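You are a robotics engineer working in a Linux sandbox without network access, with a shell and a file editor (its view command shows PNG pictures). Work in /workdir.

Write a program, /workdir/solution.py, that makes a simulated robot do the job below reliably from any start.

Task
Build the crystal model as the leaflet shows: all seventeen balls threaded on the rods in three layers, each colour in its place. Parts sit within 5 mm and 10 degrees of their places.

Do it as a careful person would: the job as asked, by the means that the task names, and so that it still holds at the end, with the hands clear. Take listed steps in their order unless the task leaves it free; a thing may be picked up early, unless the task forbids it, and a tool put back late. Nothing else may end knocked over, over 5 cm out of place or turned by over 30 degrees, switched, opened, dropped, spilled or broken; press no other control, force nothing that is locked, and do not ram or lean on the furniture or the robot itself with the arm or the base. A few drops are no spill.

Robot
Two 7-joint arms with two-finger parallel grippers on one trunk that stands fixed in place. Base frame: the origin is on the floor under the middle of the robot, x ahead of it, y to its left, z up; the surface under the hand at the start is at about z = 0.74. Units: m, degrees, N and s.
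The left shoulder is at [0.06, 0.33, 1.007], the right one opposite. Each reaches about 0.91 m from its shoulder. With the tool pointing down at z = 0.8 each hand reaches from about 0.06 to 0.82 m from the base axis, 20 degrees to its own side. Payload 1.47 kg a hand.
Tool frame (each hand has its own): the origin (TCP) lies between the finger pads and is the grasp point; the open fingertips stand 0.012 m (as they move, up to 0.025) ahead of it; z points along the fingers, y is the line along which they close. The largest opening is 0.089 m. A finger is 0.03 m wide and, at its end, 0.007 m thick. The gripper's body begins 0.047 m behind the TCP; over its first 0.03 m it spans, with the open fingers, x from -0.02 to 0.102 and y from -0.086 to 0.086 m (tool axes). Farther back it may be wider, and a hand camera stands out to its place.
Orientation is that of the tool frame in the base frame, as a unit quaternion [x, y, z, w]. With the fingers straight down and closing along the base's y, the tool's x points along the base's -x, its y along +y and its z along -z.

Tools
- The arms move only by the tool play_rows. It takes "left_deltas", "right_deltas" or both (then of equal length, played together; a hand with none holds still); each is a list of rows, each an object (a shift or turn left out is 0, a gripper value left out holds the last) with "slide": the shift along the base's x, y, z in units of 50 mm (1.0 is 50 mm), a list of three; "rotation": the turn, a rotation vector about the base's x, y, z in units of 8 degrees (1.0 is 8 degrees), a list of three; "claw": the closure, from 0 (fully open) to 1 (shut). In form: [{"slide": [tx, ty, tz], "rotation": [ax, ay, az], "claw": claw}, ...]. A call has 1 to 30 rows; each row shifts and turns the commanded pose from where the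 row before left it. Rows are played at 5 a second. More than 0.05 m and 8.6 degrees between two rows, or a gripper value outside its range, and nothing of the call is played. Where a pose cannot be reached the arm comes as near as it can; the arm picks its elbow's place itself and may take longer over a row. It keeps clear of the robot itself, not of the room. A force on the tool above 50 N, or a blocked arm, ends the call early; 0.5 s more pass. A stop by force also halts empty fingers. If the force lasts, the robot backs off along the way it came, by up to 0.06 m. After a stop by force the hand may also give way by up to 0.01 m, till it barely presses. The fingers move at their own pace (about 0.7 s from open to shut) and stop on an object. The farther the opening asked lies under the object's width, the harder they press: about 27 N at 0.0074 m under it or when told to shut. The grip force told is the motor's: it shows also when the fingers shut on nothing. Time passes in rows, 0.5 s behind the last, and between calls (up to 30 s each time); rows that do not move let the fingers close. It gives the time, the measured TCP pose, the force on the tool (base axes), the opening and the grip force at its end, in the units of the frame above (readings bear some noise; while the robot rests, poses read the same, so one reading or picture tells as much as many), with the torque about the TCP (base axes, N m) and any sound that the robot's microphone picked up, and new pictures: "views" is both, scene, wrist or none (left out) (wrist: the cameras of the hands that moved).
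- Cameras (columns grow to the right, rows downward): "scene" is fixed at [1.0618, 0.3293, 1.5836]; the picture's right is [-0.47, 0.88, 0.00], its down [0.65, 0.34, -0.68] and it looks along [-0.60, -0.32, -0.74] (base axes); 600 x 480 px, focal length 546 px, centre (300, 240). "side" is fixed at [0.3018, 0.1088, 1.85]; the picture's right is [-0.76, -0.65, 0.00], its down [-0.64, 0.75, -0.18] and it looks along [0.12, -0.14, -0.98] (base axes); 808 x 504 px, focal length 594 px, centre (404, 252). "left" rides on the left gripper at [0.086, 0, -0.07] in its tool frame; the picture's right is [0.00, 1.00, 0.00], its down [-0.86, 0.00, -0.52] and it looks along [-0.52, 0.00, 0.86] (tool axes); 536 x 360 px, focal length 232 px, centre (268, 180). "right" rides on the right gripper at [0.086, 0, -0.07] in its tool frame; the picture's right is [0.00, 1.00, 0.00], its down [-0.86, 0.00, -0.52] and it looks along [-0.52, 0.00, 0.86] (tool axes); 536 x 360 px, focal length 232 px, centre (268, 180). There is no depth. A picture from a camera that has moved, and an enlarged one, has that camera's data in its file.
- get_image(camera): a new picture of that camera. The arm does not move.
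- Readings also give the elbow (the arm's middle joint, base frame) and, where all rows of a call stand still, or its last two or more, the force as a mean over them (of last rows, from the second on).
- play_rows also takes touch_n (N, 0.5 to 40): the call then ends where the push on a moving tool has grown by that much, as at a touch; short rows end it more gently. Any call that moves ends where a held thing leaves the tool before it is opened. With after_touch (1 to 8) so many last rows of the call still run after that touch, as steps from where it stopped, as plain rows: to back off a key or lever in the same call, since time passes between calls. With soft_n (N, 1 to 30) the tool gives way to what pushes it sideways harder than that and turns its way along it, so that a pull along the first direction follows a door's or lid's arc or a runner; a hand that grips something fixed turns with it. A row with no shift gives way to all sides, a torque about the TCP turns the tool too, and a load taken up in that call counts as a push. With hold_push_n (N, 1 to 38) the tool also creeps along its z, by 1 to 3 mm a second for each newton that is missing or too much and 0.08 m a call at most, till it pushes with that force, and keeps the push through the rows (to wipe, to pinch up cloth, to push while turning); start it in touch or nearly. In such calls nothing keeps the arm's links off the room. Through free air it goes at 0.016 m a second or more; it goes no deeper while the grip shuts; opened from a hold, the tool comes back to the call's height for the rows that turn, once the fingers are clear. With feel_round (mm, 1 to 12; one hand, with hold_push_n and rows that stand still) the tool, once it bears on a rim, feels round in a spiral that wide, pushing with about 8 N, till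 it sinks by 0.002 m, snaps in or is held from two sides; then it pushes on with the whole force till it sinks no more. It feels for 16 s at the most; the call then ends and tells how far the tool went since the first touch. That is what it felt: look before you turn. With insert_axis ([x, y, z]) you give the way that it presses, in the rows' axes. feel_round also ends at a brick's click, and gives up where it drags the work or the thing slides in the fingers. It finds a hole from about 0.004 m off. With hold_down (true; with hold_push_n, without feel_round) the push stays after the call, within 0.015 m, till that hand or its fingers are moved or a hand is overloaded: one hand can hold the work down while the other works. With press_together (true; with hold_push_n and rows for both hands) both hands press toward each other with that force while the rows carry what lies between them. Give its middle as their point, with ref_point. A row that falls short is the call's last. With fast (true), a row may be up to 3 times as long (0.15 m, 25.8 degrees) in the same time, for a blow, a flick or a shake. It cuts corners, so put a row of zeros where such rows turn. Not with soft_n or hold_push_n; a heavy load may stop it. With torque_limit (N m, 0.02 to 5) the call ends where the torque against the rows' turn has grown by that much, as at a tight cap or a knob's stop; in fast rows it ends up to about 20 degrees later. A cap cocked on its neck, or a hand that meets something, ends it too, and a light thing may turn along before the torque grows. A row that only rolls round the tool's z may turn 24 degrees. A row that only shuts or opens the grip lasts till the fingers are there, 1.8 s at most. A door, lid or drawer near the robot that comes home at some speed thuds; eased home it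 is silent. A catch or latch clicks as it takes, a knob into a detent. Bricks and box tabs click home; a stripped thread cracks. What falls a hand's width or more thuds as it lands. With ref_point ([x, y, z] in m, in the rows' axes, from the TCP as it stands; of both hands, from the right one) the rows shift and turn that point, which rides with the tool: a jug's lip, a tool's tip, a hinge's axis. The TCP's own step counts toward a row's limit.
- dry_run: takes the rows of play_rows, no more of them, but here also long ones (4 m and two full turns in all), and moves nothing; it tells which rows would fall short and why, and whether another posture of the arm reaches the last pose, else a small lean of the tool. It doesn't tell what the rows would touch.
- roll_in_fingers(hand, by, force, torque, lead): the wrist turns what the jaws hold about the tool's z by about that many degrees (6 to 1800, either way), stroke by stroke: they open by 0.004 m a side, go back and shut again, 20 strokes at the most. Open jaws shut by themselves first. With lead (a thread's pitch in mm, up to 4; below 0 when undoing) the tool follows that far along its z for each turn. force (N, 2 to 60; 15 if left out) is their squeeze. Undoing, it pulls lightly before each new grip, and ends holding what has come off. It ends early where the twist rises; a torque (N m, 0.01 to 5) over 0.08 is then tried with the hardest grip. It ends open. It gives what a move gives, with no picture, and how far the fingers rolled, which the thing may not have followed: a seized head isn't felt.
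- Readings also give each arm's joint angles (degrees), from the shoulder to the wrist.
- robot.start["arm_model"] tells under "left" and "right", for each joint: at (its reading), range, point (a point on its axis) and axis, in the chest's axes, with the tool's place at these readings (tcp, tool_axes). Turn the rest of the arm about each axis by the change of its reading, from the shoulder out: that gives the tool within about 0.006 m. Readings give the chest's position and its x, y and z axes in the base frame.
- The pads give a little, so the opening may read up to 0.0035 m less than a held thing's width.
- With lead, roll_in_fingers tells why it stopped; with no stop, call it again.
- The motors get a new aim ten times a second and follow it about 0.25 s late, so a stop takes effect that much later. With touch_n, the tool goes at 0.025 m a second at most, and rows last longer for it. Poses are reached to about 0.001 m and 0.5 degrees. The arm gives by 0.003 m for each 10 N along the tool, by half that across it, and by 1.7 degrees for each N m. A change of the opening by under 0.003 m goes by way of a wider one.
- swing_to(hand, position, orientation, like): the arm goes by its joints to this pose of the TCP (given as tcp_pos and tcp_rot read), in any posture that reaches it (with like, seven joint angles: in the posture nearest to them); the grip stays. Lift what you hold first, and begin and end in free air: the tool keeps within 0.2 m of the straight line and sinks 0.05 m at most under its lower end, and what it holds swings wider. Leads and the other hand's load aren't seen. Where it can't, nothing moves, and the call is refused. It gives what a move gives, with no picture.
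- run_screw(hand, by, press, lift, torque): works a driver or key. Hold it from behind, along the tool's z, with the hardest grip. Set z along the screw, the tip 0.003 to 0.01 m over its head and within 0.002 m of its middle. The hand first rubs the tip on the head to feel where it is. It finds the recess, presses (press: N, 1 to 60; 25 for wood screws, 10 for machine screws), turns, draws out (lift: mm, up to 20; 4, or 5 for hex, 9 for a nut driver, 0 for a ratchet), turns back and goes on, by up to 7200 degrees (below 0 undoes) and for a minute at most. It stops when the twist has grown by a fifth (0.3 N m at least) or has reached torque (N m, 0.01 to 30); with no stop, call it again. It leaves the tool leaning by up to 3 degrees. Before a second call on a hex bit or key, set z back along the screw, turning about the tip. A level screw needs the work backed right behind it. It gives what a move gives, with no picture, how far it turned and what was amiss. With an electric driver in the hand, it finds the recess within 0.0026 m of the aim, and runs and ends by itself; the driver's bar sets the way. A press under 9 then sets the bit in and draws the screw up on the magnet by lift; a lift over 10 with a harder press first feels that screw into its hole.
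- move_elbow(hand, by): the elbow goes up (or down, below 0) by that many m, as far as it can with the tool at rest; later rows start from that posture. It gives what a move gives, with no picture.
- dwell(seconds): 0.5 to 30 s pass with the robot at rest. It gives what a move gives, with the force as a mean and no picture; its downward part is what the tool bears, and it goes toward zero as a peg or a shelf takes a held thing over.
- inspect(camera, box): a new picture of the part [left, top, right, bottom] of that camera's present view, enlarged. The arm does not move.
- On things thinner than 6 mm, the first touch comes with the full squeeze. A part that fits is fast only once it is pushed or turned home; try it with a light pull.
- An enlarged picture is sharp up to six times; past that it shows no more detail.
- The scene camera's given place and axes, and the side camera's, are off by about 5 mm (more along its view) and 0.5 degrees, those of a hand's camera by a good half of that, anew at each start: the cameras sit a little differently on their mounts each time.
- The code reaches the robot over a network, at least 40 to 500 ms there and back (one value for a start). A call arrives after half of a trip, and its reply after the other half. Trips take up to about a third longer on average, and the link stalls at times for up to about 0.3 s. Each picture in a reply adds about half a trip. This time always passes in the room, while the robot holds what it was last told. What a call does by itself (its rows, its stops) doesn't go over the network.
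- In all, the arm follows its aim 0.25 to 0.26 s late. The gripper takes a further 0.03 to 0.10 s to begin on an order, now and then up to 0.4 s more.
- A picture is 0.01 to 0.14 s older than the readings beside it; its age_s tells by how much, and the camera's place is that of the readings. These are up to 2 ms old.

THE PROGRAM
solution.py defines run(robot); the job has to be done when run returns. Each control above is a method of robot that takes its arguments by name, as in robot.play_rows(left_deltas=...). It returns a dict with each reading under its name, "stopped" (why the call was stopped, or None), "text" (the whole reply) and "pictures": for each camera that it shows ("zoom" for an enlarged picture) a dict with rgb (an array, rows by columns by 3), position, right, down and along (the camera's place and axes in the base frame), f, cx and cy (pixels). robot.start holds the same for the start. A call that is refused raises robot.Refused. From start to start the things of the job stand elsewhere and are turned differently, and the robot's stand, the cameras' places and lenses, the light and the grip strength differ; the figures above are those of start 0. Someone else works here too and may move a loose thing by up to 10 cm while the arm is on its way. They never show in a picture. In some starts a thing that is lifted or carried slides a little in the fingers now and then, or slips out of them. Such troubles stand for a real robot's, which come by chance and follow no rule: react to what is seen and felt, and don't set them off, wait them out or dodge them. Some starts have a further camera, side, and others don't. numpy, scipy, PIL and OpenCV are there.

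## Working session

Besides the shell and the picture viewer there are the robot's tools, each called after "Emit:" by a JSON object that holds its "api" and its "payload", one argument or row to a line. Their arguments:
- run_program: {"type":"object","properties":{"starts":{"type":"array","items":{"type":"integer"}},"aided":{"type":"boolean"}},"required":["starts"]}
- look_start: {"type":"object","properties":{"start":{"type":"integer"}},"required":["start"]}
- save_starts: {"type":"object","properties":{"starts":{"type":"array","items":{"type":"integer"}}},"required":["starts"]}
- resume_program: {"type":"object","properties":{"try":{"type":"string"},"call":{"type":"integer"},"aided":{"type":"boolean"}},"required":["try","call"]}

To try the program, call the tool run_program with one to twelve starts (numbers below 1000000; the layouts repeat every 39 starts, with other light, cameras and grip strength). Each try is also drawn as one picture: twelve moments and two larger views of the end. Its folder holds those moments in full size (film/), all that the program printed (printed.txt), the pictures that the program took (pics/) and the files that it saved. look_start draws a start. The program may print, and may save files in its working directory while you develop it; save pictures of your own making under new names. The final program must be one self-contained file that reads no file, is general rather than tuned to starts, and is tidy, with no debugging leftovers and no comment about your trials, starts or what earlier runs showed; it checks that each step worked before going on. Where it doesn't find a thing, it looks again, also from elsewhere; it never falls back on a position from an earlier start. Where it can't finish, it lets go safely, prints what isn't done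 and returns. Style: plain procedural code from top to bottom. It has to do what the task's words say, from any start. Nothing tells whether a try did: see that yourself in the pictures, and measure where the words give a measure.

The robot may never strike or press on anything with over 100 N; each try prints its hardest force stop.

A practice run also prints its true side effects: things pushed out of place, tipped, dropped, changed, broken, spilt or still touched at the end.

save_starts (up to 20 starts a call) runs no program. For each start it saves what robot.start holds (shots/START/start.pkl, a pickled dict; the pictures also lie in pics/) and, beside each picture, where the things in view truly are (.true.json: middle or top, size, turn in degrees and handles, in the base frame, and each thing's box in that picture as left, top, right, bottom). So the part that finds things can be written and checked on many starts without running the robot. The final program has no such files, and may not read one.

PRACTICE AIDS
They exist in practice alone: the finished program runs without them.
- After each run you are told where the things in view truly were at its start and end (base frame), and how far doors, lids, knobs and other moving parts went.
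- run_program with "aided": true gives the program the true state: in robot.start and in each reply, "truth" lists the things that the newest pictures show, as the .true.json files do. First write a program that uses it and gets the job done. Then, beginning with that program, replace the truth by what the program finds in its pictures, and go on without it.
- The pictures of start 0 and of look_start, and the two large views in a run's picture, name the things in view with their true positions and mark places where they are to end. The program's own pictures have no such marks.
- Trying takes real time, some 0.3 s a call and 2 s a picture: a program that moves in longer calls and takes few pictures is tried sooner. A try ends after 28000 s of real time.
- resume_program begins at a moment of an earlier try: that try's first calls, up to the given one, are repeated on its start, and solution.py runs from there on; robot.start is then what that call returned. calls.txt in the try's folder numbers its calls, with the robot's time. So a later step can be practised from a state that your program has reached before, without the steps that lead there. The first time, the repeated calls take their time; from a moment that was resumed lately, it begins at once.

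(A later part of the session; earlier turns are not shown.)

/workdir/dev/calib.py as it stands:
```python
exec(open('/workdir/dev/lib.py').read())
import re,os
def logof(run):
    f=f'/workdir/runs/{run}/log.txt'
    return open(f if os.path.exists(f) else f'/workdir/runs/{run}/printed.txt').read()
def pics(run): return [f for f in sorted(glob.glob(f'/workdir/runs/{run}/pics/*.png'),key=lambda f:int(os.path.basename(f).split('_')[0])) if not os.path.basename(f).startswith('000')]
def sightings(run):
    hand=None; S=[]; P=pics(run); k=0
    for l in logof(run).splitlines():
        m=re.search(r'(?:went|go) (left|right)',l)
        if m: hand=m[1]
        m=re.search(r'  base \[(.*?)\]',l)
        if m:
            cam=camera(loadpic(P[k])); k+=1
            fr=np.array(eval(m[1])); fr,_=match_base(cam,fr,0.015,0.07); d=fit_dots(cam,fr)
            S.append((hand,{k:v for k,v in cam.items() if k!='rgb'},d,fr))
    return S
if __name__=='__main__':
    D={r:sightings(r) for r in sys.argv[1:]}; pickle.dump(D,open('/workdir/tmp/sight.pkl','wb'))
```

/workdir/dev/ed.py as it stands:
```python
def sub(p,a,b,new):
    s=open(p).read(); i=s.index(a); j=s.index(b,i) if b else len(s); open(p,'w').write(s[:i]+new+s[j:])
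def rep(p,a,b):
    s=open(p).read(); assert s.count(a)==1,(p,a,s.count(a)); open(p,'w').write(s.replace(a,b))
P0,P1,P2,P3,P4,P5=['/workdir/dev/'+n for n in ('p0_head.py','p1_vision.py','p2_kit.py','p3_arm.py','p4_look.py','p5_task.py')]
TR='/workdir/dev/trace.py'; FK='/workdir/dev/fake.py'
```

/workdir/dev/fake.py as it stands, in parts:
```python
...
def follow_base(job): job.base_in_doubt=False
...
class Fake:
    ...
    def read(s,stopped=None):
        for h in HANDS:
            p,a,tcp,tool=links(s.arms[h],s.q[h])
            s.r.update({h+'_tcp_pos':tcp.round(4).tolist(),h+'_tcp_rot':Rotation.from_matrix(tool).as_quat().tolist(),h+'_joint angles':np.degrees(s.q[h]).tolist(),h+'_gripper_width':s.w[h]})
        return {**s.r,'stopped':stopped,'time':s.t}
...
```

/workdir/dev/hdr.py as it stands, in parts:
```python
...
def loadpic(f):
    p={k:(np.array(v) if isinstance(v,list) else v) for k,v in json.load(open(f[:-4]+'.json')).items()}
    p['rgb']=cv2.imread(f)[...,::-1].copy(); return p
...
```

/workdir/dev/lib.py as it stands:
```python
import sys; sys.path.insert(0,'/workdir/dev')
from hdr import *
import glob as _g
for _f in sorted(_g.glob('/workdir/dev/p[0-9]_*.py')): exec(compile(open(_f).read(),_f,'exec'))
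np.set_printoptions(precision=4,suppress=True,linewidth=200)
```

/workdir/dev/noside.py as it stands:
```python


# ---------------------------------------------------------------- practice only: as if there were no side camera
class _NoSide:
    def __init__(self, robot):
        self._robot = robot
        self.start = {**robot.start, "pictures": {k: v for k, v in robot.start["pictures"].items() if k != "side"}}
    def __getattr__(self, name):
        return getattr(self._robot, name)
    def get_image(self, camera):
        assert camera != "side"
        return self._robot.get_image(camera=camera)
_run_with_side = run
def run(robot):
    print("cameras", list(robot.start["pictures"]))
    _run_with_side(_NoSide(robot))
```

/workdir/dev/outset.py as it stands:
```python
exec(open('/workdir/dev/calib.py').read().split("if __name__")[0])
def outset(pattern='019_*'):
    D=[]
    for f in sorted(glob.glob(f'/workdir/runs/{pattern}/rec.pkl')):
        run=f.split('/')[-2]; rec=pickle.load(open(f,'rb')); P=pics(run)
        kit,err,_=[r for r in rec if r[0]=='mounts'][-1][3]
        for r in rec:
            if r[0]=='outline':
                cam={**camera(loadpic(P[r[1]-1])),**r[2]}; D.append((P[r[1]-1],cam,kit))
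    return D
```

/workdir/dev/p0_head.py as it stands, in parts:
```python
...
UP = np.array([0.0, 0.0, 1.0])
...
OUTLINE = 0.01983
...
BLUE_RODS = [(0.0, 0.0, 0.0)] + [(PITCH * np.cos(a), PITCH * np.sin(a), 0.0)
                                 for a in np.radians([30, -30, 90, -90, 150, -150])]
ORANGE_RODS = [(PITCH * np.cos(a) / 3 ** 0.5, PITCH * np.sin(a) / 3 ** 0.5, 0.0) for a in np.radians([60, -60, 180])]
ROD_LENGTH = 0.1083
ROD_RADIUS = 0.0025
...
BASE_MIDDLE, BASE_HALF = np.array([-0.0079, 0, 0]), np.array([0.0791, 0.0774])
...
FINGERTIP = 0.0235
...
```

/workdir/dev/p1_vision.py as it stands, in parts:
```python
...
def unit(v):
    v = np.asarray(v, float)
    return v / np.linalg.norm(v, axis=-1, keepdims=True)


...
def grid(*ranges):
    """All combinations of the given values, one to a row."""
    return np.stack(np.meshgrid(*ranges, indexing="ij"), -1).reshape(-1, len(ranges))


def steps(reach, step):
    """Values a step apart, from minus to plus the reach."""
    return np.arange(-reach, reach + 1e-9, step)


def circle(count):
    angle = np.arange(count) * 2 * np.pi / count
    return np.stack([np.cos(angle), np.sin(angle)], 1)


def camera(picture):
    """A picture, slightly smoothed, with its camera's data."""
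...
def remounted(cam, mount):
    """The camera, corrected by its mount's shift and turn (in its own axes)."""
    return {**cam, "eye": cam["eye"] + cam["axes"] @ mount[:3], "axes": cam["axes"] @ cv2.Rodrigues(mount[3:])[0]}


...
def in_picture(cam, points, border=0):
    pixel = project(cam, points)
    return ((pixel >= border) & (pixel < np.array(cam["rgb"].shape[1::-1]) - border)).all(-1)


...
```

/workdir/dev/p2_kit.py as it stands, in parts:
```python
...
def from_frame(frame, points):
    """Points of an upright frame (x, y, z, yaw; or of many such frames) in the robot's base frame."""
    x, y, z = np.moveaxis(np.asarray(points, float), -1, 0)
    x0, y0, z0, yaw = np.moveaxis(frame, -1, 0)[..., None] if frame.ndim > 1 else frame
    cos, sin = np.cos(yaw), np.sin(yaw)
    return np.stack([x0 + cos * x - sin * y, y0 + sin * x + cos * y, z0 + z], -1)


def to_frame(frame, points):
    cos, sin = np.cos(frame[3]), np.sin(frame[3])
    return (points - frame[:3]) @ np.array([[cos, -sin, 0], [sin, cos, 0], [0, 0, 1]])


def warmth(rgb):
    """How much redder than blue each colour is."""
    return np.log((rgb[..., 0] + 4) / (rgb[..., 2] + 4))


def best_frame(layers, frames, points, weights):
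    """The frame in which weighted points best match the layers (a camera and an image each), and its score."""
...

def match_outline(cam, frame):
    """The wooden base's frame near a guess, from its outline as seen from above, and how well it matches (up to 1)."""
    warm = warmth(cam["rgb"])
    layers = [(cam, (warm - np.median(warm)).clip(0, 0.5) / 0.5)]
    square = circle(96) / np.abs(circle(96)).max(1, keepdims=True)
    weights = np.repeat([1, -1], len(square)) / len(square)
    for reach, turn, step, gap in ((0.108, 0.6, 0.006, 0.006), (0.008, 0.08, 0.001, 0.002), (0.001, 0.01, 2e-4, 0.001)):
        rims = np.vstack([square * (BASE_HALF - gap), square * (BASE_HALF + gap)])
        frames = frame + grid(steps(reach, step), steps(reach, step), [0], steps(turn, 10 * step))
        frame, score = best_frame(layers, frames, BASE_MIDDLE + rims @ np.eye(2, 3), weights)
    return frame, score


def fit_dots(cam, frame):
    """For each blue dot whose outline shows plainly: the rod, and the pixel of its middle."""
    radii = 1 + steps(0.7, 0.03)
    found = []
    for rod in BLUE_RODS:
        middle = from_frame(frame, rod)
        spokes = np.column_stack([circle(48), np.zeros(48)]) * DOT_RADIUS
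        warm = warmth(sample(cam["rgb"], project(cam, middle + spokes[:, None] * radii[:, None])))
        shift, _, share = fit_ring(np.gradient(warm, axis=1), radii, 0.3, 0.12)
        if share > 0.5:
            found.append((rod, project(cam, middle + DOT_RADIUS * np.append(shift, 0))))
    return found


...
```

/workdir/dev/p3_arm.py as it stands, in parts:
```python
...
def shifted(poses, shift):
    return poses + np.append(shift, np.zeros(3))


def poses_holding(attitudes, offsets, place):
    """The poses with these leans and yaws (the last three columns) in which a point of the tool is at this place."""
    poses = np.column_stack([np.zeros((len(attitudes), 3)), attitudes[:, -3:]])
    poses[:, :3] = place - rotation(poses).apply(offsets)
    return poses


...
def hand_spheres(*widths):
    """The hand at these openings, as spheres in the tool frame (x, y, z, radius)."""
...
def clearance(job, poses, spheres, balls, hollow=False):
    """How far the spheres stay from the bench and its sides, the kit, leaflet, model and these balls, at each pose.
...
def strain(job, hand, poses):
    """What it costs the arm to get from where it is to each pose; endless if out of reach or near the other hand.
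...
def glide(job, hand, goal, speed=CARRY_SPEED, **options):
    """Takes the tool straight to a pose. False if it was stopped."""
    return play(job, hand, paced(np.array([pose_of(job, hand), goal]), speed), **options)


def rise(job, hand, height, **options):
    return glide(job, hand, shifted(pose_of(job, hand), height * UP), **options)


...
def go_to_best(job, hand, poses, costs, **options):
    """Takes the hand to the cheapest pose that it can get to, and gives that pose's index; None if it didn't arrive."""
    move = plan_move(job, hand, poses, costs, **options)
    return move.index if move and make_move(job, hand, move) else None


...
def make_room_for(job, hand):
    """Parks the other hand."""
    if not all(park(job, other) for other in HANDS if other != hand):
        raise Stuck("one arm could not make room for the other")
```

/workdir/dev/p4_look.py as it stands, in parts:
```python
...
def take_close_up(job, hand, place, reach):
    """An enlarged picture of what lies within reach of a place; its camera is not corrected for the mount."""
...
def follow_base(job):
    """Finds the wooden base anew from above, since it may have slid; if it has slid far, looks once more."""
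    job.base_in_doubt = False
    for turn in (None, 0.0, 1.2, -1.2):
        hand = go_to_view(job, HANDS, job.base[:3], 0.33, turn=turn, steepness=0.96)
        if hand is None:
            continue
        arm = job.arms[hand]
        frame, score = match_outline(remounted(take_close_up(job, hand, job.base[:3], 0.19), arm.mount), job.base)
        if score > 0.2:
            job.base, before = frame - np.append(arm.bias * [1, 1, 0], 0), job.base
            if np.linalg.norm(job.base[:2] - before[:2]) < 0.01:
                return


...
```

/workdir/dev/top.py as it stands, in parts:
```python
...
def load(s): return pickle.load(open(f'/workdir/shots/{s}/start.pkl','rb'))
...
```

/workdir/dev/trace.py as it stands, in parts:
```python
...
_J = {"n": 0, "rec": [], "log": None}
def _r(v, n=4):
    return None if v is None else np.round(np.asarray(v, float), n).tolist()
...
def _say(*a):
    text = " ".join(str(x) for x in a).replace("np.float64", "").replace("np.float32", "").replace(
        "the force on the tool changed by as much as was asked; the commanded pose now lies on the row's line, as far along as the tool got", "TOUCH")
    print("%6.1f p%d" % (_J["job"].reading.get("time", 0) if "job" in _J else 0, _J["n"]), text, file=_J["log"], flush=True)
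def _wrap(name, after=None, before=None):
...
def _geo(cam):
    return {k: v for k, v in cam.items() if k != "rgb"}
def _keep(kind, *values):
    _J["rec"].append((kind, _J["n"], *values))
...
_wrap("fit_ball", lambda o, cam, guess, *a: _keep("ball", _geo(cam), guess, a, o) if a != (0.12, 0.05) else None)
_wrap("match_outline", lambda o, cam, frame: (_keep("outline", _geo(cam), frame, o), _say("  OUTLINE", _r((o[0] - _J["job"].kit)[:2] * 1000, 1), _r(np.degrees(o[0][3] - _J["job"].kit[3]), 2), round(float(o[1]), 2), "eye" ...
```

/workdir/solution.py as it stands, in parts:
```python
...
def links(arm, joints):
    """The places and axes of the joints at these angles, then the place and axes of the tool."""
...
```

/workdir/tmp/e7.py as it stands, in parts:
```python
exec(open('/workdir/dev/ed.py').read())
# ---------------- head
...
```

```bash
cd /workdir; cat > tmp/t2.py <<'E'
exec(open('/workdir/dev/outset.py').read())
D=[]
for f in sorted(glob.glob('/workdir/runs/01[3-9]_*/rec.pkl')):
    run=f.split('/')[-2]; rec=pickle.load(open(f,'rb')); P=pics(run)
    M=[r for r in rec if r[0]=='mounts']
    if not M or not P: continue
    kit,err,_=M[-1][3]
    for r in M:
        hand,geo,_=r[2][-1]
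        try: cam=remounted({**camera(loadpic(P[r[1]-1])),**geo},err[hand][:6])
        except Exception as e: print(run,e); break
        k=kit+np.append(err[hand][6:],0)
        tips=from_frame(k,np.array(BLUE_RODS+ORANGE_RODS)+ROD_LENGTH*UP)
        if in_picture(cam,tips,8).all(): D.append((run,cam,k,-unit(k[:3]-cam['eye'])[2]))
print(len(D))
def tips_layer(cam,s1,s2,kit):
    g=np.sqrt(cam["rgb"][...,:2].mean(2)+8)
    px=cam["f"]/(np.linalg.norm(cam['eye']-kit[:3])-ROD_LENGTH)
    return (cv2.GaussianBlur(g,(0,0),s1*px)-cv2.GaussianBlur(g,(0,0),s2*px)).astype(np.float32)
R=[]
for run,cam,kit,st in D:
    tips=np.array(BLUE_RODS+ORANGE_RODS)+(ROD_LENGTH-0.001)*UP
    lay=[(cam,tips_layer(cam,0.001,0.003,kit).clip(-1,1.5))]
    fr=kit+[0.002,-0.002,0,0.01]
    for reach,turn,step in ((0.006,0.06,0.001),(0.001,0.02,0.0002)):
        fr,sc=best_frame(lay,fr+grid(steps(reach,step),steps(reach,step),[0],steps(turn,10*step)),tips,np.full(10,0.1))
    _,false=best_frame(lay,kit+[0.016,0.012,0,0]+grid(steps(0.006,0.001),steps(0.006,0.001),[0],steps(0.06,0.01)),tips,np.full(10,0.1))
    R.append([*(fr-kit)[:2]*1000,np.degrees(fr[3]-kit[3]),sc,false,st])
R=np.array(R); runs=np.array([d[0] for d in D])
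for r in sorted(set(runs)):
    m=(runs==r)&(R[:,5]>0.85)
    if m.any(): print(r,m.sum(),'err max %.2f mean %.2f'%(np.hypot(*R[m,:2].T).max(),np.hypot(*R[m,:2].T).mean()),'yaw %.2f'%np.abs(R[m,2]).max(),'score %.2f-%.2f'%(R[m,3].min(),R[m,3].max()),'false %.2f'%R[m,4].max(), 'steep %.2f'%R[m,5].mean())
E
python3 tmp/t2.py
```

```text
50
013_start160 1 err max 2.13 mean 2.13 yaw 0.57 score 0.82-0.82 false 0.15 steep 0.90
013_start164 2 err max 2.06 mean 1.33 yaw 0.57 score 0.93-1.47 false 0.31 steep 0.93
013_start172 2 err max 1.08 mean 0.74 yaw 0.34 score 0.69-1.42 false 0.29 steep 0.93
013_start212 2 err max 1.41 mean 0.85 yaw 0.11 score 1.27-1.47 false 0.27 steep 0.92
013_start213 1 err max 1.44 mean 1.44 yaw 0.00 score 1.06-1.06 false 0.32 steep 0.89
013_start217 1 err max 1.41 mean 1.41 yaw 0.11 score 1.30-1.30 false 0.26 steep 0.94
013_start221 1 err max 1.72 mean 1.72 yaw 0.00 score 1.02-1.02 false 0.18 steep 0.90
013_start222 1 err max 1.72 mean 1.72 yaw 0.34 score 0.91-0.91 false 0.22 steep 0.89
014_start1016 1 err max 0.85 mean 0.85 yaw 0.46 score 0.64-0.64 false 0.26 steep 0.91
014_start2031 1 err max 1.17 mean 1.17 yaw 0.46 score 0.97-0.97 false 0.28 steep 0.91
014_start224 1 err max 1.61 mean 1.61 yaw 0.34 score 0.97-0.97 false 0.20 steep 0.90
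014_start225 1 err max 1.61 mean 1.61 yaw 0.46 score 0.82-0.82 false 0.26 steep 0.89
014_start227 1 err max 1.84 mean 1.84 yaw 0.46 score 0.74-0.74 false 0.23 steep 0.90
014_start228 1 err max 1.56 mean 1.56 yaw 0.34 score 0.86-0.86 false 0.27 steep 0.89
014_start229 1 err max 1.70 mean 1.70 yaw 0.23 score 1.09-1.09 false 0.22 steep 0.89
014_start230 1 err max 1.56 mean 1.56 yaw 0.46 score 0.88-0.88 false 0.18 steep 0.89
014_start231 1 err max 1.28 mean 1.28 yaw 0.46 score 0.79-0.79 false 0.25 steep 0.90
014_start232 1 err max 1.13 mean 1.13 yaw 0.11 score 0.91-0.91 false 0.22 steep 0.90
014_start3047 2 err max 1.41 mean 0.99 yaw 0.34 score 0.68-1.46 false 0.32 steep 0.93
016_start322157 1 err max 0.28 mean 0.28 yaw 0.11 score 1.48-1.48 false 0.30 steep 0.96
016_start330333 1 err max 1.41 mean 1.41 yaw 0.11 score 1.46-1.46 false 0.39 steep 0.94
016_start40963 1 err max 1.84 mean 1.84 yaw 0.46 score 0.90-0.90 false 0.17 steep 0.91
016_start462078 1 err max 1.41 mean 1.41 yaw 0.46 score 1.00-1.00 false 0.28 steep 0.91
016_start598939 2 err max 1.56 mean 0.98 yaw 0.46 score 0.76-1.43 false 0.29 steep 0.93
016_start681264 1 err max 1.13 mean 1.13 yaw 0.23 score 0.83-0.83 false 0.31 steep 0.91
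016_start833253 1 err max 1.72 mean 1.72 yaw 0.23 score 1.35-1.35 false 0.17 steep 0.91
016_start837145 1 err max 0.45 mean 0.45 yaw 0.00 score 1.48-1.48 false 0.33 steep 0.96
016_start949425 2 err max 1.61 mean 1.01 yaw 0.46 score 0.95-1.45 false 0.32 steep 0.92
016_start951838 2 err max 1.41 mean 1.02 yaw 0.23 score 1.09-1.49 false 0.24 steep 0.93
017_start833253 1 err max 1.70 mean 1.70 yaw 0.00 score 1.24-1.24 false 0.29 steep 0.89
017_start951838 2 err max 1.44 mean 0.92 yaw 0.11 score 1.12-1.49 false 0.24 steep 0.93
018_start148575 1 err max 1.70 mean 1.70 yaw 0.46 score 0.96-0.96 false 0.17 steep 0.89
018_start479023 3 err max 1.41 mean 1.03 yaw 0.11 score 1.25-1.42 false 0.28 steep 0.95
018_start603356 2 err max 1.89 mean 1.24 yaw 0.23 score 0.91-1.38 false 0.35 steep 0.93
018_start70180 1 err max 1.56 mean 1.56 yaw 0.11 score 1.13-1.13 false 0.22 steep 0.90
019_start319009 1 err max 1.72 mean 1.72 yaw 0.34 score 1.10-1.10 false 0.23 steep 0.89
019_start490493 2 err max 1.70 mean 1.05 yaw 0.11 score 1.29-1.47 false 0.34 steep 0.93
019_start698793 1 err max 0.60 mean 0.60 yaw 0.00 score 1.43-1.43 false 0.41 steep 0.96
```

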